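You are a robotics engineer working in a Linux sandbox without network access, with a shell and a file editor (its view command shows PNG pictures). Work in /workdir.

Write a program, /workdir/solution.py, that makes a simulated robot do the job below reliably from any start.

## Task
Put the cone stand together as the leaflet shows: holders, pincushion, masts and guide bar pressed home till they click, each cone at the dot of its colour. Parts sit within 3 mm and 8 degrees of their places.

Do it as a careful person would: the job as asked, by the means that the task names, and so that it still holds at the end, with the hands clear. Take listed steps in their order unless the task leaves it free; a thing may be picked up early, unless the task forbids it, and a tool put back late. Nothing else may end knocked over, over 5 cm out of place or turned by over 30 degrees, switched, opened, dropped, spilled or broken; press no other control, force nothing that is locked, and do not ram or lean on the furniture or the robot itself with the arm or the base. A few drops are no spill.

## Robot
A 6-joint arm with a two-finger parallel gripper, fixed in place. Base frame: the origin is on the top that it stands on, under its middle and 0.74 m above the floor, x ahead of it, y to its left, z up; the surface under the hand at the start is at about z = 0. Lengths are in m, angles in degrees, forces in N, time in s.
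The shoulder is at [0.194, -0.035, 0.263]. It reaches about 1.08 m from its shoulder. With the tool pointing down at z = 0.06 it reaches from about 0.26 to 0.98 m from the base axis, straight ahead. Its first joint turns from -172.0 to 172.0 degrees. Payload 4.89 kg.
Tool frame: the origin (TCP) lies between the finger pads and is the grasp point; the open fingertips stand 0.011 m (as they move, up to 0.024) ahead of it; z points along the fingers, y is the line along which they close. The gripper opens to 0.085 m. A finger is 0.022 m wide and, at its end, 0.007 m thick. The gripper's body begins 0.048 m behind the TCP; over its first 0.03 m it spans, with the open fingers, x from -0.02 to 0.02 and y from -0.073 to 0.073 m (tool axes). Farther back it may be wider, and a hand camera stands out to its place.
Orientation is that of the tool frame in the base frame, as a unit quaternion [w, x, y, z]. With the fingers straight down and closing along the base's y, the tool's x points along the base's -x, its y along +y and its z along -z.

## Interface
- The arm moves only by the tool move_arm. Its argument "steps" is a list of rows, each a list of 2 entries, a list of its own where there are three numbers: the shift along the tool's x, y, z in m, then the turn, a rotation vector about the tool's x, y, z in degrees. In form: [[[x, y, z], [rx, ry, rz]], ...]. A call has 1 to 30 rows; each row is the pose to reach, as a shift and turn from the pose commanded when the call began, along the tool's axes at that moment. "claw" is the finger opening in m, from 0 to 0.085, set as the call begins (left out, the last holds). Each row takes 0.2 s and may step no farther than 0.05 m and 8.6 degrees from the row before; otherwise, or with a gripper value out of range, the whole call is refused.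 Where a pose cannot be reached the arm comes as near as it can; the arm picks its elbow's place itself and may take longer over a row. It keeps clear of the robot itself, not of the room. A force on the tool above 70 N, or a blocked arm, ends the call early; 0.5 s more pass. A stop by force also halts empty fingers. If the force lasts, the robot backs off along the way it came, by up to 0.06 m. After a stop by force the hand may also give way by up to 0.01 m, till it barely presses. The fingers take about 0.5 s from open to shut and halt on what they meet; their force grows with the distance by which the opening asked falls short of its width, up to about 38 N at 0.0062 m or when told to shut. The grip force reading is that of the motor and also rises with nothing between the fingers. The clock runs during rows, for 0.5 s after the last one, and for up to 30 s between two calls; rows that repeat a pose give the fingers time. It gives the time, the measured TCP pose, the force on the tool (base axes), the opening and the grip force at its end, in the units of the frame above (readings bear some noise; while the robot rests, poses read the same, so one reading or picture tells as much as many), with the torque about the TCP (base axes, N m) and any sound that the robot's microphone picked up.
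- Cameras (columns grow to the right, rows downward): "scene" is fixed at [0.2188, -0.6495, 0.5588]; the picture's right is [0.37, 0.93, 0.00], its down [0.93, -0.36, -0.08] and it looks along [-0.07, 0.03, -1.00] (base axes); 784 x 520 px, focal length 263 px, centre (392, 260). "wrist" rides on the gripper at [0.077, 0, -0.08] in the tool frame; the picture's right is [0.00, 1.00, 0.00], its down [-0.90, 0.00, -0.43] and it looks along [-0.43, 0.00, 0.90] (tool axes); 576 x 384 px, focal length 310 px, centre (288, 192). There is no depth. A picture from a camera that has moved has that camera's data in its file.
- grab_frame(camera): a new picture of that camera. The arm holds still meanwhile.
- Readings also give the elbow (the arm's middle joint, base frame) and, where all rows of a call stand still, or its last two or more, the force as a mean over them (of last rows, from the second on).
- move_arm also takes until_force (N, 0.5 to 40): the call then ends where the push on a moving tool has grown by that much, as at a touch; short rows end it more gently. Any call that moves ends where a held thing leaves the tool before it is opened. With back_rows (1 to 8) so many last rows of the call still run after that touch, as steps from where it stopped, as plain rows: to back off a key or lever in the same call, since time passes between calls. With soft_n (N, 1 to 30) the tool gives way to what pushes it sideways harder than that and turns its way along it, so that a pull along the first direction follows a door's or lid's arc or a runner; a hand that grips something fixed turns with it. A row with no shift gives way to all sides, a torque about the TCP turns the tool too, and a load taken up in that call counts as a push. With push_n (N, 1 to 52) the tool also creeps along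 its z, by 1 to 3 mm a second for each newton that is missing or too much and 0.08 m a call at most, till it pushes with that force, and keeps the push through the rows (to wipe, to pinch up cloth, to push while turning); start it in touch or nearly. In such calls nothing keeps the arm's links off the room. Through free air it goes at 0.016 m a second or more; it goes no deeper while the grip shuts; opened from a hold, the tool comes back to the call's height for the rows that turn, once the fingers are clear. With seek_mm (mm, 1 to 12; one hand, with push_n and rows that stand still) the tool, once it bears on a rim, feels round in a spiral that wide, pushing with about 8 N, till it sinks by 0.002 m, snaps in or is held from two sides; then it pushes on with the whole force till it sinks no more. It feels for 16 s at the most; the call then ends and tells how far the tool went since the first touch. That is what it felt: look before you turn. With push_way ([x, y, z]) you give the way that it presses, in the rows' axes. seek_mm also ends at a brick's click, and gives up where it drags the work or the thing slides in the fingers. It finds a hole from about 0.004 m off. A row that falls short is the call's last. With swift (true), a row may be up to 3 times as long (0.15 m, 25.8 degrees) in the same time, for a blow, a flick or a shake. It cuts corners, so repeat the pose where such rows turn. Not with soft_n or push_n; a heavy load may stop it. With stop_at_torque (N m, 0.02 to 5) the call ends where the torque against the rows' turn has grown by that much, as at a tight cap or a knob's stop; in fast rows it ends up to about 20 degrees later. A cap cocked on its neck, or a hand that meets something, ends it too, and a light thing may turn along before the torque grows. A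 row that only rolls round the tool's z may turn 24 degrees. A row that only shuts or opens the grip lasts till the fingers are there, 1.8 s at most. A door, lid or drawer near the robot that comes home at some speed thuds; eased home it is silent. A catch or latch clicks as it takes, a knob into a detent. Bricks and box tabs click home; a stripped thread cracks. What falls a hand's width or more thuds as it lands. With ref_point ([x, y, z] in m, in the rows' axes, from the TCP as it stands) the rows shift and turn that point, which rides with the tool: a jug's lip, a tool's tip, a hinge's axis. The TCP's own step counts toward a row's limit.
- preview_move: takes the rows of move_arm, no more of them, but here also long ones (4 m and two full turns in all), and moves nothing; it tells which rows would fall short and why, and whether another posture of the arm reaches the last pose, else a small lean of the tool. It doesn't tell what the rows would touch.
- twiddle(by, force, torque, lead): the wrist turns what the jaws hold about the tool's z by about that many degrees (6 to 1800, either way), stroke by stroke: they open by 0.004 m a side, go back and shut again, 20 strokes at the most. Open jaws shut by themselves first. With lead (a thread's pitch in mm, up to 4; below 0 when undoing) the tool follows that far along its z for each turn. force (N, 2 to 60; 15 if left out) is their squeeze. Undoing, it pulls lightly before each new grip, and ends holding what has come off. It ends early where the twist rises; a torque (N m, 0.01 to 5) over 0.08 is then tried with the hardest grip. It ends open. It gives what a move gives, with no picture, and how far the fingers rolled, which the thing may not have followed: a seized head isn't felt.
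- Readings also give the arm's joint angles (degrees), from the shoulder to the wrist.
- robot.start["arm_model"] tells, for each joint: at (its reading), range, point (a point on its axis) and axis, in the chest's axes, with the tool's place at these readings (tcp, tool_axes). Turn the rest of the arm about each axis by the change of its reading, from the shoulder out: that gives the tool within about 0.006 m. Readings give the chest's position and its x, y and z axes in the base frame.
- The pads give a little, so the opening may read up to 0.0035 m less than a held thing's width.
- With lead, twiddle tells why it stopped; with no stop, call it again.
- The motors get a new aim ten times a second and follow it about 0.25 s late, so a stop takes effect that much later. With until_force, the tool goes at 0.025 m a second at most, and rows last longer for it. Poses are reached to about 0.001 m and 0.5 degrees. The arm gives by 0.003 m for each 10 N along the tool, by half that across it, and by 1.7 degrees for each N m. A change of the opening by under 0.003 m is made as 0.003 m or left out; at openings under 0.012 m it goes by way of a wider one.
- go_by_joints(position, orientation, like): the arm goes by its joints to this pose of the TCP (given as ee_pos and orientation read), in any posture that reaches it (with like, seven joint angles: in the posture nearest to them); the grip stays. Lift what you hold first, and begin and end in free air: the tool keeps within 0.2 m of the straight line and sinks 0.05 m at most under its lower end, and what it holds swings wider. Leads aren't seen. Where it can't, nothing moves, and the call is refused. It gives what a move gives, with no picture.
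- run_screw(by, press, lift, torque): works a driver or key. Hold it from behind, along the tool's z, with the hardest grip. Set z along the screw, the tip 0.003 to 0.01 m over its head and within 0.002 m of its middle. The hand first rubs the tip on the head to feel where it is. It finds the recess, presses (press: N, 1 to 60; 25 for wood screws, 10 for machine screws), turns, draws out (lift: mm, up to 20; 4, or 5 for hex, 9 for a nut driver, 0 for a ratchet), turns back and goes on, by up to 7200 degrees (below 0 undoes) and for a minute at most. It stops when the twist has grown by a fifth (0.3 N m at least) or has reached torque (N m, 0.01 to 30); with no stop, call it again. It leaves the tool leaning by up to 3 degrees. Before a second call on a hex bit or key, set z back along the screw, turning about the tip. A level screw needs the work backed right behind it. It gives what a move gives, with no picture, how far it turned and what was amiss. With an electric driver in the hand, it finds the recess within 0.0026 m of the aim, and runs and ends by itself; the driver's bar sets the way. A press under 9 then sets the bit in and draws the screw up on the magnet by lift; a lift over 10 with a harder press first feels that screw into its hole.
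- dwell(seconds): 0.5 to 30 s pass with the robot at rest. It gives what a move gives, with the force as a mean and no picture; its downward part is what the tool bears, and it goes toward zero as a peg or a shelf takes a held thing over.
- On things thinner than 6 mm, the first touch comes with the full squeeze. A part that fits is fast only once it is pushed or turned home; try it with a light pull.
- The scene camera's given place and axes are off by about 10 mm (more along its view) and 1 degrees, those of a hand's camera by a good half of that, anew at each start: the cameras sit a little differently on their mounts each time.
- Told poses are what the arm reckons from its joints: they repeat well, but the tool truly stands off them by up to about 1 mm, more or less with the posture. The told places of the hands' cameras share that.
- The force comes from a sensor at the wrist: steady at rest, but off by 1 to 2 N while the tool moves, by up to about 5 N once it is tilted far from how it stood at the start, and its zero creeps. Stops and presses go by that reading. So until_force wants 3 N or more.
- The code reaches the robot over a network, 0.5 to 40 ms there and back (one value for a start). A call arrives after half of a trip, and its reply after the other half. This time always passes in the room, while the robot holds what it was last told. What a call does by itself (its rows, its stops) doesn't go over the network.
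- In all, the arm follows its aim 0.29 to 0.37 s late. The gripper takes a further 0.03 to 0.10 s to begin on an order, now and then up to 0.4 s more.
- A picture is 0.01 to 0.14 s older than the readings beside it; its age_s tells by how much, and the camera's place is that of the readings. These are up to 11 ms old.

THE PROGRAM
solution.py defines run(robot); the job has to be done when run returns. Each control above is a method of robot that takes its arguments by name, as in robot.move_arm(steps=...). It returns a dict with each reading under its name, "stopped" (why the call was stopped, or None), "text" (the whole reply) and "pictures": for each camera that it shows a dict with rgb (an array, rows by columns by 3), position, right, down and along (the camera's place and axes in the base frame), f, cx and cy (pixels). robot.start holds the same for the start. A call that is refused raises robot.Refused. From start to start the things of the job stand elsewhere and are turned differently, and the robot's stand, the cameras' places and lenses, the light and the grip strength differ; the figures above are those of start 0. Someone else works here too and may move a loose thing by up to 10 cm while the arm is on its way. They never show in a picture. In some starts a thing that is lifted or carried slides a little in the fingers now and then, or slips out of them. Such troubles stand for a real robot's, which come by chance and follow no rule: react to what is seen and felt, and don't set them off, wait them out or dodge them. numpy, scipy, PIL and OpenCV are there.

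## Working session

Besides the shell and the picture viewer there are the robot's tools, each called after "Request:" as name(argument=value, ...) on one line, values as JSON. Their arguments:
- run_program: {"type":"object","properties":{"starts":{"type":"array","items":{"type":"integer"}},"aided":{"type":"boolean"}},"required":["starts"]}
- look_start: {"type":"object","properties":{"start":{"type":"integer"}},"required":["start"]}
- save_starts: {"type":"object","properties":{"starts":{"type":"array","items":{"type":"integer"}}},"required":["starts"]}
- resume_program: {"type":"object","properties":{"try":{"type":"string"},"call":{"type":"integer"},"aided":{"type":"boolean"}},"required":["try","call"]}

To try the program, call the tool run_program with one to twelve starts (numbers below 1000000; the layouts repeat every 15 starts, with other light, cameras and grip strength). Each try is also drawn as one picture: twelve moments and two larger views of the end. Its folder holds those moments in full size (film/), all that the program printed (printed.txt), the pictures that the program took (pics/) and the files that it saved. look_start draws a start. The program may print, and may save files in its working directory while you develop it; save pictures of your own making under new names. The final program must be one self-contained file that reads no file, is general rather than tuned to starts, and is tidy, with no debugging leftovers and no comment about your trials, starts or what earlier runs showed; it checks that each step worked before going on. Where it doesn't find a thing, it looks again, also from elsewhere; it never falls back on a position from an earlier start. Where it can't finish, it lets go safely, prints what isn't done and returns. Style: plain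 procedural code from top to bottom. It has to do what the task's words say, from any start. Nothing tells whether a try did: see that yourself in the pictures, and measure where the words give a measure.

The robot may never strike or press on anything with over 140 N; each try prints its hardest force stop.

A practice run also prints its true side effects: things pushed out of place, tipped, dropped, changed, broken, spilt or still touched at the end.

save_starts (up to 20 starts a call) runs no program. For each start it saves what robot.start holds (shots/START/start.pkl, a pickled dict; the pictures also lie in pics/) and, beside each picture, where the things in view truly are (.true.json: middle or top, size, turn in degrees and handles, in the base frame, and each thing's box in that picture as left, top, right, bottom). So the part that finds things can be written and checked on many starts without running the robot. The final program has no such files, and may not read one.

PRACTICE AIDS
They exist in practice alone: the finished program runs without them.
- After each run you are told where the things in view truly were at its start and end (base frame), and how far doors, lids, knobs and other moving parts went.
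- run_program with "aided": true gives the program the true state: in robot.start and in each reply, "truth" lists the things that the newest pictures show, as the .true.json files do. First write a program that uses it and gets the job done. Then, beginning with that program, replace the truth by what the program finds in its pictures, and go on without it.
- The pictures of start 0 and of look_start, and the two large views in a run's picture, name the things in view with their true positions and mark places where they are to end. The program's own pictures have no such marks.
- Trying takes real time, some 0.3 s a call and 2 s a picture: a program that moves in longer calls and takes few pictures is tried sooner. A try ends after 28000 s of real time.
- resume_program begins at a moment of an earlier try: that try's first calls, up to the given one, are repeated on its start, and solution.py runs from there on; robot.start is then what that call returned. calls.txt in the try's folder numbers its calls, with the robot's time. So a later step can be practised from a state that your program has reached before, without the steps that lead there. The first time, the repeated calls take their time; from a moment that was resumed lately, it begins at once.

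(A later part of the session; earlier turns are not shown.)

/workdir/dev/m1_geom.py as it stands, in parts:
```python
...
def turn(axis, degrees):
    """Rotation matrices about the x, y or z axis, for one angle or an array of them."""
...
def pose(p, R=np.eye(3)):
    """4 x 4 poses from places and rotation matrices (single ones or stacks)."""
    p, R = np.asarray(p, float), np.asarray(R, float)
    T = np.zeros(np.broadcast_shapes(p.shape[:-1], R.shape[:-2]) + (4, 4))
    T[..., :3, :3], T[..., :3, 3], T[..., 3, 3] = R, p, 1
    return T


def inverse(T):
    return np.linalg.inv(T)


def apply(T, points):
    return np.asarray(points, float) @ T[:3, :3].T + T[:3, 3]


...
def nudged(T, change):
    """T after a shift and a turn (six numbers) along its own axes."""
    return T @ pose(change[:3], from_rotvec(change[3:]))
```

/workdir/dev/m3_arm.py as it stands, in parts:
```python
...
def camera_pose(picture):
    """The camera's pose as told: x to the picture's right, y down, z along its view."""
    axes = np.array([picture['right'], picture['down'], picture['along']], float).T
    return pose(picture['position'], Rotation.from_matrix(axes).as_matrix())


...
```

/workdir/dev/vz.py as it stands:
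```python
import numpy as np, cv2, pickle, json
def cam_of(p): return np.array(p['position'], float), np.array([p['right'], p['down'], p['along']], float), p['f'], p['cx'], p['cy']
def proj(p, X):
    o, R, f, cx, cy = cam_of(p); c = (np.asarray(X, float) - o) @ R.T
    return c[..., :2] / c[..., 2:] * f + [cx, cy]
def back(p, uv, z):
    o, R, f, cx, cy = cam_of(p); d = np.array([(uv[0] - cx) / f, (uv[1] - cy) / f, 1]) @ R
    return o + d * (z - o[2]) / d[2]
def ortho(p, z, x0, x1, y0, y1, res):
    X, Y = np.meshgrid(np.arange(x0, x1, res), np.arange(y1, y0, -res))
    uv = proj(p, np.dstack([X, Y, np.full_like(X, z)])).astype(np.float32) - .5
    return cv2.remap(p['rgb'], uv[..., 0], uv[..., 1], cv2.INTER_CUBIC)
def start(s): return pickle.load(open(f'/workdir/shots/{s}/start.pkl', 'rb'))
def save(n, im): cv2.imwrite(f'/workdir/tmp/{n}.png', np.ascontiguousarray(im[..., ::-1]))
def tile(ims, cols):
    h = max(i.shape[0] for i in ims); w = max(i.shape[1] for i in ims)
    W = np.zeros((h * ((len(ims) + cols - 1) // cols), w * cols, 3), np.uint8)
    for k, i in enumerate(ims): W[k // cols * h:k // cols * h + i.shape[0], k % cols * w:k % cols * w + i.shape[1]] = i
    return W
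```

Request:
run_program(starts=[0,1,3,6,7,12,13,14], aided=true)

```text
start 0: the program ran to its end; ended at 139 s after 69 calls; force stops 0; side effects: none; picture: runs/008_start0/film.png
truly, at the start (base frame, m): cone stand base middle [0.222, -0.48, 0.042], turned -69.0 degrees; red overlock cone middle [0.161, -0.738, 0.058], turned 78.0 degrees; yellow overlock cone middle [0.202, -0.822, 0.058], turned 157.0 degrees; green overlock cone middle [0.049, -0.848, 0.022], turned 93.0 degrees; blue overlock cone middle [0.235, -0.717, 0.058], turned 180.0 degrees; cone holder middle [0.36, -0.831, 0.031], turned -180.0 degrees; cone holder middle [0.36, -0.699, 0.031], turned 180.0 degrees; cone holder middle [0.3, -0.857, 0.024], turned 61.0 degrees; cone holder middle [0.31, -0.746, 0.024], turned 80.0 degrees; green lower mast middle [0.247, -0.201, 0.055], turned 163.0 degrees; white upper mast middle [0.283, -0.087, 0.048], turned 163.0 degrees; thread guide bar middle [0.194, -0.122, 0.024], turned 73.0 degrees; pink pincushion middle [0.361, -0.174, 0.03], turned 163.0 degrees; cone stand leaflet middle [-0.024, -0.456, 0.133], turned 90.0 degrees; cone board middle [0.26, -0.765, 0.005], turned 90.0 degrees
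truly, at the end (base frame, m): cone stand base middle [0.222, -0.48, 0.042], turned -69.0 degrees; red overlock cone middle [0.161, -0.738, 0.058], turned 78.0 degrees; yellow overlock cone middle [0.202, -0.822, 0.058], turned 157.0 degrees; green overlock cone middle [0.049, -0.848, 0.022], turned 93.0 degrees; blue overlock cone middle [0.235, -0.717, 0.058], turned 180.0 degrees; cone holder middle [0.36, -0.831, 0.031], turned -180.0 degrees; cone holder middle [0.36, -0.699, 0.031], turned 180.0 degrees; cone holder middle [0.3, -0.857, 0.024], turned 61.0 degrees; cone holder middle [0.31, -0.746, 0.024], turned 80.0 degrees; green lower mast middle [0.247, -0.201, 0.055], turned 163.0 degrees; white upper mast middle [0.283, -0.087, 0.048], turned 163.0 degrees; thread guide bar middle [0.194, -0.122, 0.024], turned 73.0 degrees; pink pincushion middle [0.361, -0.174, 0.03], turned 163.0 degrees; mast board middle [0.28, -0.149, 0.01], turned 73.0 degrees
time_s: 121.6
ee_pos: [0.2533, -0.1199, 0.1629]
orientation: [-0.003, 0.458, 0.889, 0.003]
wrist_force: [-0.1, 0.9, -1.3]
wrist_torque: [-0.14, -0.02, 0.01]
grip_width: 0.0852
grasp_force: 0.1
joint angles: [-68.0, -36.4, 0.0, 157.0, 120.2, 90.0, -13.5]
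elbow: [-0.0281, 0.236, 0.605]
out of reach, approached as far as the arm can: row 19 (row 19: the arm would meet the robot's body; short by 0.002 m and 8.0 degrees)
joints allow a turn about the tool's z of: [0.0, -160.0]
chest position: [0.0001, 0.0001, 0.2631]
chest axes: [[1.0, 0.0, 0.0], [0.0, 1.0, 0.0], [0.0, 0.0, 1.0]]
thread guide bar the arm was stopped on its way
time_s: 124.1
ee_pos: [0.2157, -0.1363, 0.1662]
orientation: [0.002, -0.081, 0.997, 0.004]
wrist_force: [-0.3, 1.0, -1.1]
wrist_torque: [-0.14, -0.05, 0.02]
grip_width: 0.0852
grasp_force: 0.1
joint angles: [-81.9, -45.3, 0.0, 158.3, 112.6, 89.8, -91.2]
elbow: [0.0241, 0.2999, 0.562]
out of reach, approached as far as the arm can: row 9 (row 9: the arm would meet the robot's body; short by 0.003 m and 5.0 degrees)
joints allow a turn about the tool's z of: [0.0, 0.0]
chest position: [0.0001, 0.0001, 0.2631]
chest axes: [[1.0, 0.0, 0.0], [0.0, 1.0, 0.0], [0.0, 0.0, 1.0]]
thread guide bar the arm was stopped on its way

start 1: the program ran to its end; ended at 164 s after 75 calls; force stops 0; side effects: none; picture: runs/008_start1/film.png
truly, at the start (base frame, m): cone stand base middle [0.47, 0.228, 0.042], turned -128.0 degrees; red overlock cone middle [0.233, 0.39, 0.058], turned 90.0 degrees; yellow overlock cone middle [0.152, 0.312, 0.058], turned -16.0 degrees; green overlock cone middle [0.137, 0.39, 0.058], turned 90.0 degrees; blue overlock cone middle [0.265, 0.303, 0.058], turned -81.0 degrees; cone holder middle [0.057, 0.202, 0.018], turned -141.0 degrees; cone holder middle [0.281, 0.205, 0.024], turned 120.0 degrees; cone holder middle [0.013, 0.268, 0.015], turned 29.0 degrees; cone holder middle [0.174, 0.232, 0.024], turned 141.0 degrees; green lower mast middle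 [0.717, 0.319, 0.055], turned 95.0 degrees; white upper mast middle [0.837, 0.329, 0.048], turned 95.0 degrees; thread guide bar middle [0.77, 0.399, 0.024], turned 5.0 degrees; pink pincushion middle [0.736, 0.118, 0.021], turned -136.0 degrees; cone stand leaflet middle [0.407, 0.555, 0.133], turned -4.0 degrees; mast board middle [0.778, 0.309, 0.01], turned 5.0 degrees
truly, at the end (base frame, m): cone stand base middle [0.47, 0.228, 0.042], turned -128.0 degrees; red overlock cone middle [0.233, 0.39, 0.058], turned 90.0 degrees; yellow overlock cone middle [0.152, 0.312, 0.058], turned -16.0 degrees; green overlock cone middle [0.137, 0.39, 0.058], turned 90.0 degrees; blue overlock cone middle [0.265, 0.303, 0.058], turned -81.0 degrees; cone holder middle [0.057, 0.202, 0.018], turned -141.0 degrees; cone holder middle [0.281, 0.205, 0.024], turned 120.0 degrees; cone holder middle [0.013, 0.268, 0.015], turned 29.0 degrees; cone holder middle [0.174, 0.232, 0.024], turned 141.0 degrees; green lower mast middle [0.717, 0.319, 0.055], turned 95.0 degrees; white upper mast middle [0.837, 0.329, 0.048], turned 95.0 degrees; thread guide bar middle [0.77, 0.399, 0.024], turned 5.0 degrees; pink pincushion middle [0.736, 0.118, 0.021], turned -136.0 degrees; mast board middle [0.778, 0.309, 0.01], turned 5.0 degrees
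time_s: 92.7
ee_pos: [0.0237, 0.2858, 0.1498]
orientation: [0.004, 0.594, 0.804, -0.003]
wrist_force: [0.7, 0.1, -0.4]
wrist_torque: [-0.02, 0.08, -0.02]
grip_width: 0.0851
grasp_force: 0.0
joint angles: [69.9, -16.1, 0.0, 151.4, 134.8, 90.4, 142.8]
elbow: [0.0128, -0.108, 0.671]
out of reach, approached as far as the arm can: row 1 (row 1: the arm would meet the robot's body; short by 0.014 m and 7.0 degrees)
joints allow a turn about the tool's z of: [30.0, -310.0]
chest position: [0.0, -0.0001, 0.2631]
chest axes: [[1.0, 0.0, 0.0], [0.0, 1.0, 0.0], [0.0, 0.0, 1.0]]
cone holder the arm was stopped on its way
other {'name': 'spare foam mattress', 'centre': [-0.411, 0.21, 0.2], 'size': [0.7, 0.14, 1.88], 'yaw': 32.0, 'tilt': 0, 'foot_top_z': [-0.74, 1.14]}

start 3: the program ran to its end; ended at 133 s after 70 calls; force stops 0; side effects: none; picture: runs/008_start3/film.png
truly, at the start (base frame, m): cone stand base middle [0.334, -0.473, 0.042], turned 142.0 degrees; red overlock cone middle [0.16, -0.717, 0.058], turned 180.0 degrees; yellow overlock cone middle [0.198, -0.94, 0.022], turned -2.0 degrees; green overlock cone middle [0.145, -0.793, 0.058], turned -31.0 degrees; blue overlock cone middle [0.235, -0.717, 0.058], turned 180.0 degrees; cone holder middle [0.36, -0.831, 0.031], turned 180.0 degrees; cone holder middle [0.36, -0.699, 0.031], turned 180.0 degrees; cone holder middle [0.298, -0.831, 0.031], turned 180.0 degrees; cone holder middle [0.315, -0.757, 0.024], turned -97.0 degrees; green lower mast middle [0.239, -0.231, 0.055], turned 179.0 degrees; white upper mast middle [0.241, -0.111, 0.048], turned 179.0 degrees; thread guide bar middle [0.165, -0.169, 0.024], turned 89.0 degrees; pink pincushion middle [0.427, -0.203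, 0.021], turned 130.0 degrees; cone stand leaflet middle [-0.016, -0.514, 0.133], turned 89.0 degrees; vinyl record middle [-0.058, -1.14, 0.168], turned 180.0 degrees; vinyl record middle [-0.113, -1.14, 0.168], turned 180.0 degrees
truly, at the end (base frame, m): cone stand base middle [0.334, -0.473, 0.042], turned 142.0 degrees; red overlock cone middle [0.16, -0.717, 0.058], turned 180.0 degrees; yellow overlock cone middle [0.198, -0.94, 0.022], turned -2.0 degrees; green overlock cone middle [0.145, -0.793, 0.058], turned -31.0 degrees; blue overlock cone middle [0.235, -0.717, 0.058], turned 180.0 degrees; cone holder middle [0.36, -0.831, 0.031], turned 180.0 degrees; cone holder middle [0.36, -0.699, 0.031], turned 180.0 degrees; cone holder middle [0.298, -0.831, 0.031], turned 180.0 degrees; cone holder middle [0.315, -0.757, 0.024], turned -97.0 degrees; green lower mast middle [0.239, -0.231, 0.055], turned 179.0 degrees; white upper mast middle [0.241, -0.111, 0.048], turned 179.0 degrees; thread guide bar middle [0.165, -0.169, 0.024], turned 89.0 degrees; pink pincushion middle [0.427, -0.203, 0.021], turned 130.0 degrees; mast board middle [0.255, -0.171, 0.01], turned 89.0 degrees
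time_s: 117.5
ee_pos: [0.2468, -0.1208, 0.1571]
orientation: [-0.004, 0.731, 0.683, 0.002]
wrist_force: [0.5, 0.1, -0.2]
wrist_torque: [-0.02, 0.1, 0.02]
grip_width: 0.0852
grasp_force: 0.1
joint angles: [-69.8, -37.1, 0.0, 158.1, 120.5, 90.0, 24.1]
elbow: [-0.022, 0.243, 0.6019]
out of reach, approached as far as the arm can: row 16 (row 16: the arm would meet the robot's body; short by 0.001 m and 8.0 degrees)
joints allow a turn about the tool's z of: [150.0, 0.0]
chest position: [0.0001, 0.0002, 0.2629]
chest axes: [[1.0, 0.0, 0.0], [0.0, 1.0, 0.0], [0.0, 0.0, 1.0]]
white upper mast the arm was stopped on its way
time_s: 126.5
ee_pos: [0.1669, -0.1953, 0.1699]
orientation: [-0.003, 0.868, 0.496, 0.0]
wrist_force: [0.9, 0.1, -0.1]
wrist_torque: [-0.01, 0.14, 0.02]
grip_width: 0.0852
grasp_force: 0.0
joint angles: [-98.1, -39.2, 0.0, 156.5, 117.0, 90.2, 22.4]
elbow: [0.1052, 0.2651, 0.592]
out of reach, approached as far as the arm can: row 16 (row 16: the arm would meet the robot's body; short by 0.001 m and 8.0 degrees)
joints allow a turn about the tool's z of: [150.0, 0.0]
chest position: [0.0001, 0.0002, 0.2629]
chest axes: [[1.0, 0.0, 0.0], [0.0, 1.0, 0.0], [0.0, 0.0, 1.0]]
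thread guide bar the arm was stopped on its way

start 6: the program ran to its end; ended at 145 s after 72 calls; force stops 0; side effects: none; picture: runs/008_start6/film.png
truly, at the start (base frame, m): cone stand base middle [0.301, -0.475, 0.042], turned -148.0 degrees; red overlock cone middle [0.16, -0.717, 0.058], turned 180.0 degrees; yellow overlock cone middle [0.235, -0.813, 0.058], turned 180.0 degrees; green overlock cone middle [0.091, -0.918, 0.022], turned -12.0 degrees; blue overlock cone middle [0.235, -0.717, 0.058], turned 180.0 degrees; cone holder middle [0.355, -0.864, 0.024], turned 164.0 degrees; cone holder middle [0.351, -0.731, 0.024], turned 157.0 degrees; cone holder middle [0.298, -0.831, 0.031], turned 180.0 degrees; cone holder middle [0.298, -0.699, 0.031], turned 180.0 degrees; green lower mast middle [0.252, -0.25, 0.055], turned 176.0 degrees; white upper mast middle [0.26, -0.13, 0.048], turned 176.0 degrees; thread guide bar middle [0.182, -0.185, 0.024], turned 86.0 degrees; pink pincushion middle [0.497, -0.223, 0.02], turned 73.0 degrees; mast board middle [0.271, -0.191, 0.01], turned 86.0 degrees
truly, at the end (base frame, m): cone stand base middle [0.301, -0.475, 0.042], turned -148.0 degrees; red overlock cone middle [0.16, -0.717, 0.058], turned 180.0 degrees; yellow overlock cone middle [0.235, -0.813, 0.058], turned 180.0 degrees; green overlock cone middle [0.091, -0.918, 0.022], turned -12.0 degrees; blue overlock cone middle [0.235, -0.717, 0.058], turned 180.0 degrees; cone holder middle [0.355, -0.864, 0.024], turned 164.0 degrees; cone holder middle [0.351, -0.731, 0.024], turned 157.0 degrees; cone holder middle [0.298, -0.831, 0.031], turned 180.0 degrees; cone holder middle [0.298, -0.699, 0.031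], turned 180.0 degrees; green lower mast middle [0.252, -0.25, 0.055], turned 176.0 degrees; white upper mast middle [0.26, -0.13, 0.048], turned 176.0 degrees; thread guide bar middle [0.182, -0.185, 0.024], turned 86.0 degrees; pink pincushion middle [0.497, -0.223, 0.02], turned 73.0 degrees; mast board middle [0.271, -0.191, 0.01], turned 86.0 degrees

start 7: the program ran to its end; ended at 132 s after 70 calls; force stops 0; side effects: none; picture: runs/008_start7/film.png
truly, at the start (base frame, m): cone stand base middle [0.338, -0.508, 0.042], turned 29.0 degrees; red overlock cone middle [0.16, -0.717, 0.058], turned -180.0 degrees; yellow overlock cone middle [0.266, -0.846, 0.058], turned -95.0 degrees; green overlock cone middle [0.183, -0.864, 0.058], turned 157.0 degrees; blue overlock cone middle [0.235, -0.717, 0.058], turned -180.0 degrees; cone holder middle [0.354, -0.75, 0.024], turned 158.0 degrees; cone holder middle [0.391, -0.677, 0.024], turned -42.0 degrees; cone holder middle [0.349, -0.888, 0.019], turned -27.0 degrees; cone holder middle [0.298, -0.699, 0.031], turned -180.0 degrees; green lower mast middle [0.277, -0.231, 0.055], turned -164.0 degrees; white upper mast middle [0.245, -0.115, 0.048], turned -164.0 degrees; thread guide bar middle [0.189, -0.193, 0.024], turned 106.0 degrees; pink pincushion middle [0.427, -0.146, 0.02], turned 30.0 degrees; cone stand leaflet middle [-0.012, -0.499, 0.133], turned 88.0 degrees; cone board middle [0.26, -0.765, 0.005], turned 90.0 degrees
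truly, at the end (base frame, m): cone stand base middle [0.338, -0.508, 0.042], turned 29.0 degrees; red overlock cone middle [0.16, -0.717, 0.058], turned -180.0 degrees; yellow overlock cone middle [0.266, -0.846, 0.058], turned -95.0 degrees; green overlock cone middle [0.183, -0.864, 0.058], turned 157.0 degrees; blue overlock cone middle [0.235, -0.717, 0.058], turned -180.0 degrees; cone holder middle [0.354, -0.75, 0.024], turned 158.0 degrees; cone holder middle [0.391, -0.677, 0.024], turned -42.0 degrees; cone holder middle [0.349, -0.888, 0.019], turned -27.0 degrees; cone holder middle [0.298, -0.699, 0.031], turned -180.0 degrees; green lower mast middle [0.277, -0.231, 0.055], turned -164.0 degrees; white upper mast middle [0.245, -0.115, 0.048], turned -164.0 degrees; thread guide bar middle [0.189, -0.193, 0.024], turned 106.0 degrees; pink pincushion middle [0.427, -0.146, 0.02], turned 30.0 degrees; mast board middle [0.276, -0.169, 0.01], turned 106.0 degrees
time_s: 102.6
ee_pos: [0.2499, -0.1254, 0.1575]
orientation: [-0.004, 0.66, 0.751, 0.002]
wrist_force: [0.5, 0.3, 0.6]
wrist_torque: [-0.03, 0.1, -0.02]
grip_width: 0.0851
grasp_force: 0.0
joint angles: [-69.6, -35.4, 0.0, 157.6, 121.8, 89.9, 13.0]
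elbow: [-0.0191, 0.2331, 0.6101]
out of reach, approached as far as the arm can: row 17 (row 17: the arm would meet the robot's body; short by 0.0 m and 4.0 degrees)
joints allow a turn about the tool's z of: [160.0, 0.0]
chest position: [0.0, -0.0001, 0.263]
chest axes: [[1.0, 0.0, 0.0], [0.0, 1.0, 0.0], [0.0, 0.0, 1.0]]
white upper mast the arm was stopped on its way

start 12: the program ran to its end; ended at 118 s after 65 calls; force stops 0; side effects: none; picture: runs/008_start12/film.png
truly, at the start (base frame, m): cone stand base middle [0.276, -0.473, 0.042], turned 85.0 degrees; red overlock cone middle [0.158, -0.686, 0.058], turned 81.0 degrees; yellow overlock cone middle [0.235, -0.813, 0.058], turned -180.0 degrees; green overlock cone middle [0.162, -0.832, 0.058], turned -65.0 degrees; blue overlock cone middle [0.235, -0.696, 0.058], turned -168.0 degrees; cone holder middle [0.36, -0.831, 0.031], turned -180.0 degrees; cone holder middle [0.372, -0.675, 0.024], turned 92.0 degrees; cone holder middle [0.3, -0.857, 0.024], turned 31.0 degrees; cone holder middle [0.314, -0.752, 0.024], turned 62.0 degrees; green lower mast middle [0.232, -0.225, 0.055], turned -180.0 degrees; white upper mast middle [0.231, -0.105, 0.048], turned -180.0 degrees; thread guide bar middle [0.157, -0.165, 0.024], turned 90.0 degrees; pink pincushion middle [0.425, -0.176, 0.021], turned 93.0 degrees; mast board middle [0.247, -0.165, 0.01], turned 90.0 degrees
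truly, at the end (base frame, m): cone stand base middle [0.276, -0.473, 0.042], turned 85.0 degrees; red overlock cone middle [0.158, -0.686, 0.058], turned 81.0 degrees; yellow overlock cone middle [0.235, -0.813, 0.058], turned -180.0 degrees; green overlock cone middle [0.162, -0.832, 0.058], turned -65.0 degrees; blue overlock cone middle [0.235, -0.696, 0.058], turned -168.0 degrees; cone holder middle [0.36, -0.831, 0.031], turned -180.0 degrees; cone holder middle [0.372, -0.675, 0.024], turned 92.0 degrees; cone holder middle [0.3, -0.857, 0.024], turned 31.0 degrees; cone holder middle [0.314, -0.752, 0.024], turned 62.0 degrees; green lower mast middle [0.232, -0.225, 0.055], turned -180.0 degrees; white upper mast middle [0.231, -0.105, 0.048], turned -180.0 degrees; thread guide bar middle [0.157, -0.165, 0.024], turned 90.0 degrees; pink pincushion middle [0.425, -0.176, 0.021], turned 93.0 degrees; mast board middle [0.247, -0.165, 0.01], turned 90.0 degrees
time_s: 102.2
ee_pos: [0.2417, -0.1157, 0.1574]
orientation: [-0.001, 0.974, -0.227, -0.006]
wrist_force: [0.2, -0.8, 0.3]
wrist_torque: [0.09, 0.02, 0.02]
grip_width: 0.0852
grasp_force: 0.0
joint angles: [-70.2, -39.4, 0.0, 158.6, 118.7, 90.5, 136.0]
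elbow: [-0.025, 0.2561, 0.591]
out of reach, approached as far as the arm can: row 4 (row 4: the arm would meet the robot's body; short by 0.003 m and 5.0 degrees)
joints allow a turn about the tool's z of: [0.0, -100.0]
chest position: [0.0, 0.0001, 0.2629]
chest axes: [[1.0, 0.0, 0.0], [0.0, 1.0, 0.0], [0.0, 0.0, 1.0]]
white upper mast the arm was stopped on its way
time_s: 103.1
ee_pos: [0.2417, -0.1157, 0.1574]
orientation: [-0.001, 0.974, -0.227, -0.006]
wrist_force: [0.4, -0.7, 0.7]
wrist_torque: [0.09, 0.06, 0.01]
grip_width: 0.0852
grasp_force: 0.1
joint angles: [-70.2, -39.4, 0.0, 158.6, 118.7, 90.5, 135.9]
elbow: [-0.025, 0.2561, 0.591]
out of reach, approached as far as the arm can: row 1 (row 1: the arm would meet the robot's body; short by 0.0 m and 8.0 degrees)
joints allow a turn about the tool's z of: [0.0, -100.0]
chest position: [0.0, 0.0001, 0.2629]
chest axes: [[1.0, 0.0, 0.0], [0.0, 1.0, 0.0], [0.0, 0.0, 1.0]]
white upper mast the arm was stopped on its way
time_s: 111.1
ee_pos: [0.1595, -0.1905, 0.1691]
orientation: [-0.004, 0.911, 0.412, 0.001]
wrist_force: [0.0, -0.2, -0.3]
wrist_torque: [0.04, -0.01, 0.01]
grip_width: 0.0852
grasp_force: 0.1
joint angles: [-100.8, -42.1, 0.0, 157.3, 114.8, 90.1, 30.6]
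elbow: [0.1199, 0.2791, 0.5781]
out of reach, approached as far as the arm can: row 15 (row 15: the arm would meet the robot's body; short by 0.001 m and 9.0 degrees)
joints allow a turn about the tool's z of: [140.0, 0.0]
chest position: [0.0, 0.0001, 0.2629]
chest axes: [[1.0, 0.0, 0.0], [0.0, 1.0, 0.0], [0.0, 0.0, 1.0]]
thread guide bar the arm was stopped on its way

start 13: the program ran to its end; ended at 143 s after 75 calls; force stops 0; side effects: none; picture: runs/008_start13/film.png
truly, at the start (base frame, m): cone stand base middle [0.34, -0.44, 0.042], turned 170.0 degrees; red overlock cone middle [0.16, -0.717, 0.058], turned 180.0 degrees; yellow overlock cone middle [0.224, -0.947, 0.022], turned -153.0 degrees; green overlock cone middle [0.145, -0.835, 0.058], turned 140.0 degrees; blue overlock cone middle [0.235, -0.717, 0.058], turned 180.0 degrees; cone holder middle [0.36, -0.831, 0.031], turned 180.0 degrees; cone holder middle [0.361, -0.668, 0.024], turned -150.0 degrees; cone holder middle [0.282, -0.959, 0.015], turned 69.0 degrees; cone holder middle [0.325, -0.753, 0.024], turned -4.0 degrees; green lower mast middle [0.245, -0.254, 0.055], turned 180.0 degrees; white upper mast middle [0.245, -0.134, 0.048], turned 180.0 degrees; thread guide bar middle [0.17, -0.194, 0.024], turned 90.0 degrees; pink pincushion middle [0.432, -0.223, 0.021], turned -145.0 degrees; cone stand leaflet middle [-0.019, -0.492, 0.133], turned 90.0 degrees
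truly, at the end (base frame, m): cone stand base middle [0.34, -0.44, 0.042], turned 170.0 degrees; red overlock cone middle [0.16, -0.717, 0.058], turned 180.0 degrees; yellow overlock cone middle [0.224, -0.947, 0.022], turned -153.0 degrees; green overlock cone middle [0.145, -0.835, 0.058], turned 140.0 degrees; blue overlock cone middle [0.235, -0.717, 0.058], turned 180.0 degrees; cone holder middle [0.36, -0.831, 0.031], turned 180.0 degrees; cone holder middle [0.361, -0.668, 0.024], turned -150.0 degrees; cone holder middle [0.282, -0.959, 0.015], turned 69.0 degrees; cone holder middle [0.325, -0.753, 0.024], turned -4.0 degrees; green lower mast middle [0.245, -0.254, 0.055], turned 180.0 degrees; white upper mast middle [0.245, -0.134, 0.048], turned 180.0 degrees; thread guide bar middle [0.17, -0.194, 0.024], turned 90.0 degrees; pink pincushion middle [0.432, -0.223, 0.021], turned -145.0 degrees; mast board middle [0.26, -0.194, 0.01], turned 90.0 degrees

start 14: the program ran to its end; ended at 138 s after 72 calls; force stops 0; side effects: none; picture: runs/008_start14/film.png
truly, at the start (base frame, m): cone stand base middle [0.312, -0.474, 0.042], turned 175.0 degrees; red overlock cone middle [0.16, -0.717, 0.058], turned -180.0 degrees; yellow overlock cone middle [0.235, -0.813, 0.058], turned -180.0 degrees; green overlock cone middle [0.062, -0.814, 0.022], turned -90.0 degrees; blue overlock cone middle [0.164, -0.596, 0.022], turned -164.0 degrees; cone holder middle [0.36, -0.831, 0.031], turned -180.0 degrees; cone holder middle [0.369, -0.674, 0.024], turned -146.0 degrees; cone holder middle [0.31, -0.823, 0.024], turned -1.0 degrees; cone holder middle [0.274, -0.739, 0.024], turned -154.0 degrees; green lower mast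 middle [0.257, -0.226, 0.055], turned -177.0 degrees; white upper mast middle [0.251, -0.106, 0.048], turned -177.0 degrees; thread guide bar middle [0.179, -0.17, 0.024], turned 93.0 degrees; pink pincushion middle [0.47, -0.145, 0.021], turned 114.0 degrees; cone stand leaflet middle [-0.013, -0.502, 0.133], turned 92.0 degrees; cone board middle [0.26, -0.765, 0.005], turned 90.0 degrees
truly, at the end (base frame, m): cone stand base middle [0.312, -0.474, 0.042], turned 175.0 degrees; red overlock cone middle [0.16, -0.717, 0.058], turned -180.0 degrees; yellow overlock cone middle [0.235, -0.813, 0.058], turned -180.0 degrees; green overlock cone middle [0.062, -0.814, 0.022], turned -90.0 degrees; blue overlock cone middle [0.164, -0.596, 0.022], turned -164.0 degrees; cone holder middle [0.36, -0.831, 0.031], turned -180.0 degrees; cone holder middle [0.369, -0.674, 0.024], turned -146.0 degrees; cone holder middle [0.31, -0.823, 0.024], turned -1.0 degrees; cone holder middle [0.274, -0.739, 0.024], turned -154.0 degrees; green lower mast middle [0.257, -0.226, 0.055], turned -177.0 degrees; white upper mast middle [0.251, -0.106, 0.048], turned -177.0 degrees; thread guide bar middle [0.179, -0.17, 0.024], turned 93.0 degrees; pink pincushion middle [0.47, -0.145, 0.021], turned 114.0 degrees; mast board middle [0.269, -0.165, 0.01], turned 93.0 degrees
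time_s: 118.5
ee_pos: [0.2569, -0.116, 0.1569]
orientation: [-0.002, 0.648, 0.762, -0.001]
wrist_force: [-0.3, 1.0, -0.1]
wrist_torque: [-0.14, -0.05, 0.0]
grip_width: 0.0851
grasp_force: 0.0
joint angles: [-66.2, -34.8, 0.0, 157.7, 122.7, 90.2, 14.7]
elbow: [-0.032, 0.2252, 0.6121]
out of reach, approached as far as the arm can: row 17 (row 17: the arm would meet the robot's body; short by 0.0 m and 5.0 degrees)
joints allow a turn about the tool's z of: [160.0, 0.0]
chest position: [0.0002, 0.0003, 0.263]
chest axes: [[1.0, 0.0, 0.0], [0.0, 1.0, 0.0], [0.0, 0.0, 1.0]]
white upper mast the arm was stopped on its way
```

```bash
cd /workdir/dev; cat >> vz.py <<'EOF'
import glob
def data(s, run='008'): return pickle.load(open(f'/workdir/runs/{run}_start{s}/data.pkl', 'rb'))
STARTS = [0, 1, 3, 6, 7, 12, 13, 14]
EOF
python3 - <<'EOF'
from vz import *
ims=[]
for s,ks in ((3,(1,2,5)),(13,(1,5,6)),(7,(0,4,8))):
    d=data(s); ims+=[d['log'][k]['pic']['rgb'] for k in ks]
save('a',tile(ims,3))
for s in STARTS: print(s,[l['tag'][:6] for l in data(s)['log']].count('survey'), len(data(s)['log']), np.round(data(s)['mount'][:3,3],4))
EOF
```

```text
0 8 30 [ 0.0773  0.     -0.0802]
1 8 31 [ 0.0804  0.0002 -0.079 ]
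3 8 32 [ 0.0773 -0.0004 -0.0801]
6 8 32 [ 0.0774 -0.0002 -0.0802]
7 8 31 [ 0.0772 -0.0002 -0.0802]
12 8 29 [ 0.0774 -0.0001 -0.0804]
13 8 34 [ 0.0775 -0.0003 -0.0799]
14 8 33 [ 0.0774 -0.0003 -0.0801]
```

View /workdir/tmp/a.png

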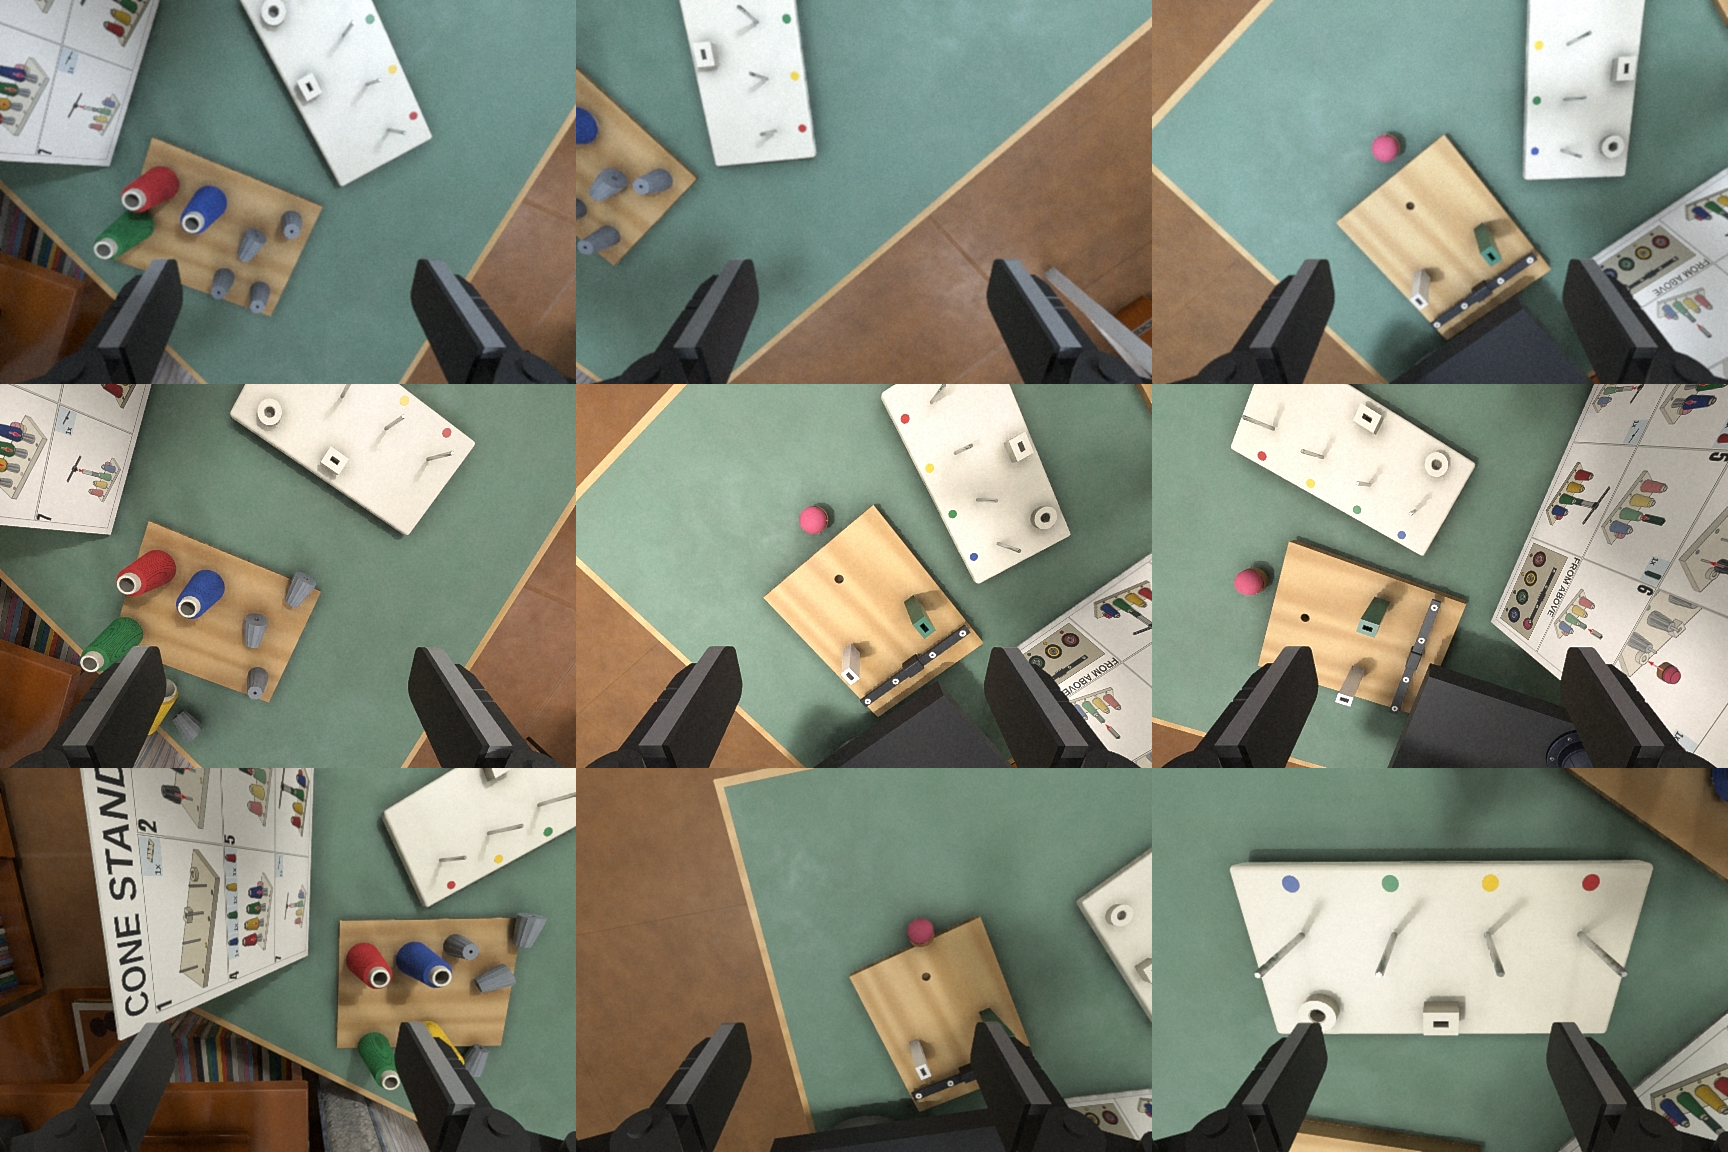

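```bash
cd /workdir/dev; cat > ba.py <<'EOF'
from vz import *
exec(open('m1_geom.py').read()); exec(open('m2_shapes.py').read()); exec(open('m3_arm.py').read())
def P(C, X, k1=0, fs=1, f=309.7):
    c = apply(inverse(C), X); n = c[..., :2] / c[..., 2:]
    return n * (1 + k1 * (n ** 2).sum(-1, keepdims=True)) * f * fs + [287.5, 191.5]
def dot_centre(rgb, uv, r):
    x0, y0 = int(uv[0]) - r, int(uv[1]) - r
    if x0 < 0 or y0 < 0 or x0 + 2 * r >= 576 or y0 + 2 * r >= 384: return None
    p = rgb[y0:y0 + 2 * r + 1, x0:x0 + 2 * r + 1].astype(np.float32)
    ch = (p.max(2) - p.min(2)) / (p.max(2) + 1)
    m = ((ch > 0.27) & (p.max(2) > 50)).astype(np.uint8)
    n, lab, st, ce = cv2.connectedComponentsWithStats(m)
    best = None
    for i in range(1, n):
        x, y, w, h, a = st[i]
        if a > 12 and x > 2 and y > 2 and x + w < 2 * r - 1 and y + h < 2 * r - 1 and a > 0.6 * w * h and (best is None or a > st[best, 4]): best = i
    if best is None: return None
    core = (lab == best).astype(np.uint8); reg = cv2.dilate(core, np.ones((5, 5))) > 0; ring = (cv2.dilate(core, np.ones((7, 7))) > 0) & ~reg
    w = np.median(p[ring], 0); c = np.median(p[cv2.erode(core, np.ones((3, 3))) > 0], 0)
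    if w.min() < 70: return None
    a = np.clip((p - w) @ (c - w) / ((c - w) @ (c - w)), 0, 1); a = np.clip((a - .2) / .6, 0, 1) * reg
    Y, X = np.mgrid[:2 * r + 1, :2 * r + 1]
    return np.array([(a * X).sum() / a.sum() + x0, (a * Y).sum() / a.sum() + y0, np.sqrt(a.sum() / np.pi)])
def calib(s, mode=0, verbose=True, run='008'):
    d = data(s, run); t = [t for t in d['truth'] if 'base' in t['name']][0]
    B = pose([*t['centre'][:2], 0], turn('z', t['yaw']))
    D = np.array([[x, -0.061, 0.018] for x in (-0.102, -0.034, 0.034, 0.102)])
    obs = []
    for l in d['log']:
        if l['tag'] not in ('base', 'survey'): continue
        C = camera_pose(l['pic'])
        for i in range(4):
            X = apply(B, D[i]); z = apply(inverse(C), X)[2]
            m = dot_centre(l['pic']['rgb'], P(C, X), int(310 * 0.02 / z) + 4)
            if m is not None: obs.append((C, i, m[:2], m[2] * z / 309.7, l['tag']))
    def res(x):
        Bx = nudged(B, [x[6], x[7], x[8], 0, 0, x[9]]); Dx = D * [1 + x[10], 1, 1]
        return np.concatenate([P(nudged(C, x[:6]), apply(Bx, Dx[i]), x[11] * (mode > 0), 1 + x[12] * (mode > 1)) - m for C, i, m, _, _ in obs] + [x[11:] * 1e-3])
    r = least_squares(res, np.zeros(13), loss='soft_l1', f_scale=0.4, x_scale=0.01); x = r.x
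    if verbose: print(s, len(obs), 'rms %.2f' % np.sqrt(np.mean(r.fun ** 2)), 'cam mm', np.round(x[:3] * 1000, 1), 'deg', np.round(np.degrees(x[3:6]), 2), 'base', np.round(x[6:9] * 1000, 1), np.round(np.degrees(x[9]), 2), 'pitch %.2f' % (68 * (1 + x[10])), 'k1 %.4f df %.4f' % tuple(x[11:]), 'r %.2f' % (1000 * np.median([o[3] for o in obs])))
    return d, x, nudged(B, [x[6], 0, 0, 0, 0, x[9]]), nudged(B, [x[6], x[7], x[8], 0, 0, x[9]])
if __name__ == '__main__':
    for mode in (0, 2):
        for s in STARTS: calib(s, mode)
EOF
python3 ba.py
```

```text
0 36 rms 0.25 cam mm [ 0.1  4.  -4.1] deg [ 0.34 -0.34 -0.75] base [0.1 1.1 3.8] -0.47 pitch 69.02 k1 0.0000 df 0.0000 r 5.65
1 39 rms 0.31 cam mm [ 6.  10.3  3.4] deg [-0.12 -0.18 -0.04] base [0.6 0.3 4.4] 0.23 pitch 69.22 k1 0.0000 df 0.0000 r 5.99
3 40 rms 0.23 cam mm [-3.  -0.5  2.7] deg [ 0.18 -0.01  0.13] base [-0.2  0.4  3.9] 0.42 pitch 69.04 k1 0.0000 df 0.0000 r 5.68
6 35 rms 0.22 cam mm [-4.2 -0.   8.7] deg [0.3  1.23 0.  ] base [-0.   1.3  4.3] -0.05 pitch 69.07 k1 0.0000 df 0.0000 r 6.05
7 33 rms 0.32 cam mm [ 2.3 -0.4 -1.4] deg [-0.03 -0.35  0.19] base [0.  1.2 3.3] -0.06 pitch 69.12 k1 0.0000 df 0.0000 r 5.76
12 39 rms 0.20 cam mm [ 3.2 -4.1  0.2] deg [0.34 0.55 0.1 ] base [-0.5  1.3  4.5] 0.31 pitch 68.90 k1 0.0000 df 0.0000 r 5.96
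13 38 rms 0.31 cam mm [-0.2 -0.1  9.8] deg [ 0.31  0.28 -0.27] base [0.1 0.9 3.7] 0.39 pitch 69.10 k1 0.0000 df 0.0000 r 6.13
14 41 rms 0.18 cam mm [-0.4 -3.1 -6.8] deg [-0.56  0.34  0.26] base [-1.   2.3  3.7] 0.43 pitch 69.15 k1 0.0000 df 0.0000 r 5.82
0 36 rms 0.25 cam mm [ 0.1  4.  -4.1] deg [ 0.34 -0.34 -0.75] base [0.1 1.1 3.8] -0.47 pitch 69.02 k1 0.0000 df 0.0001 r 5.65
1 39 rms 0.30 cam mm [ 5.9 10.3  3.1] deg [-0.11 -0.17 -0.04] base [0.6 0.3 4.3] 0.23 pitch 69.26 k1 0.0015 df 0.0005 r 5.99
3 40 rms 0.23 cam mm [-3.  -0.5  1.8] deg [0.18 0.   0.13] base [-0.2  0.4  3.8] 0.42 pitch 69.11 k1 -0.0010 df 0.0031 r 5.68
6 35 rms 0.21 cam mm [-4.1  0.1  9. ] deg [0.31 1.21 0.01] base [-0.   1.3  4.3] -0.06 pitch 69.03 k1 -0.0032 df 0.0001 r 6.05
7 33 rms 0.33 cam mm [ 2.4 -0.5 -1. ] deg [-0.04 -0.36  0.18] base [-0.   1.2  3.3] -0.06 pitch 69.08 k1 -0.0006 df -0.0010 r 5.76
12 39 rms 0.17 cam mm [ 3.3 -4.1  2. ] deg [0.34 0.54 0.11] base [-0.5  1.5  4.7] 0.29 pitch 68.74 k1 -0.0010 df -0.0050 r 5.96
13 38 rms 0.28 cam mm [-0.2 -0.  11.2] deg [ 0.32  0.27 -0.26] base [0.  1.  3.8] 0.38 pitch 68.93 k1 -0.0048 df -0.0018 r 6.13
14 41 rms 0.17 cam mm [-0.4 -3.1 -6.3] deg [-0.55  0.33  0.27] base [-1.   2.4  3.7] 0.42 pitch 69.10 k1 -0.0012 df -0.0009 r 5.82
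```

```bash
cd /workdir/dev; cat > meas.py <<'EOF'
from ba import *
def views(s, run='008'):
    d, x, _, B = calib(s, 0, False, run)
    B = nudged(B, [0, -0.001, 0, 0, 0, 0]); B[2, 3] = 0
    return d, [(nudged(camera_pose(l['pic']), x[:6]), l['pic']['rgb'], l['tag']) for l in d['log']], B
def rect(C, rgb, T, x0, x1, y0, y1, res):
    X, Y = np.meshgrid(np.arange(x0, x1, res), np.arange(y1, y0, -res))
    uv = P(C, apply(T, np.dstack([X, Y, 0 * X]))).astype(np.float32)
    return cv2.remap(rgb, uv[..., 0], uv[..., 1], cv2.INTER_CUBIC)
def dark_centre(C, rgb, X, r):
    u = P(C, X); x0, y0 = int(u[0]) - r, int(u[1]) - r
    if x0 < 0 or y0 < 0 or x0 + 2 * r >= 576 or y0 + 2 * r >= 384: return None
    g = rgb[y0:y0 + 2 * r + 1, x0:x0 + 2 * r + 1].astype(np.float32).mean(2)
    m = (g < 0.62 * np.percentile(g, 80)).astype(np.uint8)
    n, lab, st, ce = cv2.connectedComponentsWithStats(m)
    c = [i for i in range(1, n) if st[i, 4] > 15 and st[i, 0] > 0 and st[i, 1] > 0 and st[i, 0] + st[i, 2] < 2 * r and st[i, 1] + st[i, 3] < 2 * r]
    if not c: return None
    i = min(c, key=lambda i: np.linalg.norm(ce[i] - r)); return ce[i] + [x0, y0]
if __name__ == '__main__':
    for s in STARTS:
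        d, V, B = views(s); out = []
        for X0 in ([0, 0.05, 0.038], [0.104, 0.048, 0.034]):
            ob = [(C, dark_centre(C, rgb, apply(B, X0), 22)) for C, rgb, tag in V if tag == 'base']; ob = [o for o in ob if o[1] is not None]
            r = least_squares(lambda X: np.concatenate([P(C, apply(B, X)) - m for C, m in ob]), X0, loss='soft_l1', f_scale=0.4, x_scale=0.01)
            out += [len(ob), np.round(r.x * 1000, 1), np.round(np.sqrt(np.mean(r.fun ** 2)), 2)]
        print(s, *out)
    d, V, B = views(7); V = [v for v in V if v[2] == 'base']
    ims = [rect(C, rgb, nudged(B, [0, 0, z, 0, 0, 0]), -0.15, 0.15, -0.08, 0.08, 0.0004) for (C, rgb, _), z in ((V[0], 0.022), (V[5], 0.022), (V[0], 0.083), (V[2], 0.083))]
    for im in ims: im[::25, ::5] = (255, 0, 0); im[::5, ::25] = (255, 0, 0); im[200, ::2] = 0; im[::2, 375] = 0
    save('a', tile(ims, 2))
EOF
python3 meas.py
```

```text
0 6 [-0.  47.9 38. ] 0.19 5 [99.8 44.  32.1] 0.14
1 6 [ 0.  48.3 38.2] 0.25 5 [100.3  44.7  31.9] 0.22
3 6 [ 0.  47.9 37.7] 0.15 6 [99.9 43.8 31.8] 0.13
6 6 [ 0.1 47.9 38.2] 0.22 6 [99.9 44.  32.4] 0.2
7 6 [ 0.1 48.  37.4] 0.22 5 [100.2  44.2  31.2] 0.13
12 6 [ 0.1 47.6 38.5] 0.13 6 [100.   43.5  32.7] 0.3
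13 6 [-0.2 47.8 37.8] 0.21 6 [99.9 44.1 31.5] 0.36
14 6 [-0.  47.9 38.4] 0.21 5 [100.   44.   31.9] 0.21
```

View /workdir/tmp/a.png

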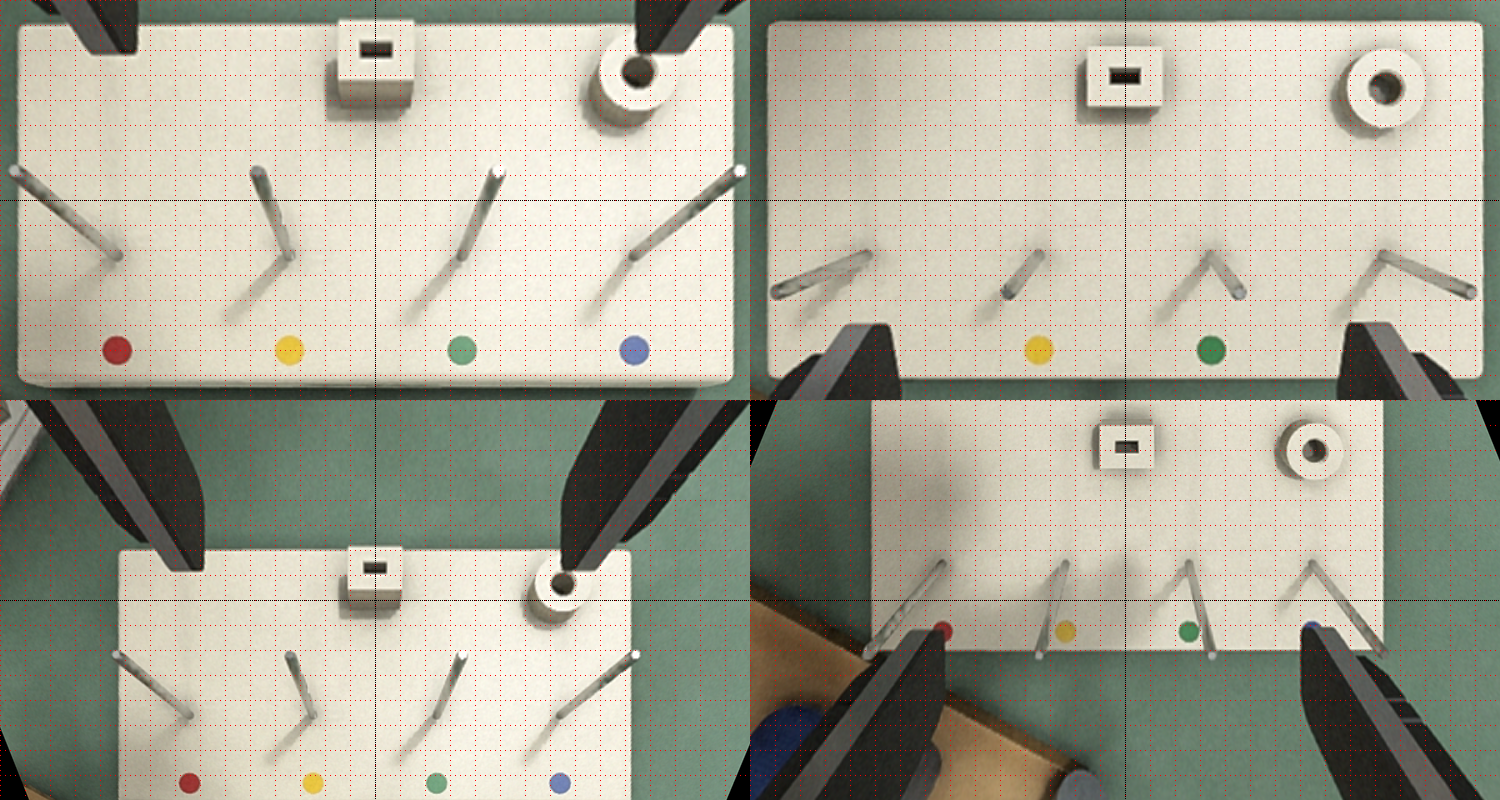

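```bash
cd /workdir/dev; cat > crops.py <<'EOF'
from meas import *
def crop(C, rgb, X, half, size=380):
    u = P(C, X); z = apply(inverse(C), X)[2]; k = size / (2 * half * 309.7 / z)
    M = np.array([[k, 0, size / 2 - k * u[0]], [0, k, size / 2 - k * u[1]]])
    return cv2.warpAffine(rgb, M, (size, size), flags=cv2.INTER_CUBIC)
if __name__ == '__main__':
    ims = []
    for s, name, half in ((13, 'yellow', 0.06), (14, 'blue', 0.06), (6, 'pink', 0.03), (7, 'pink', 0.03), (14, 'pink', 0.03), (12, 'pink', 0.03)):
        d, V, B = views(s); t = [t for t in d['truth'] if name in t['name']][0]
        ims += [crop(C, rgb, np.array(t['centre']), half) for C, rgb, tag in V if name in tag][:2]
    save('a', tile(ims, 4))
EOF
python3 crops.py
```

```text
(no output)
```

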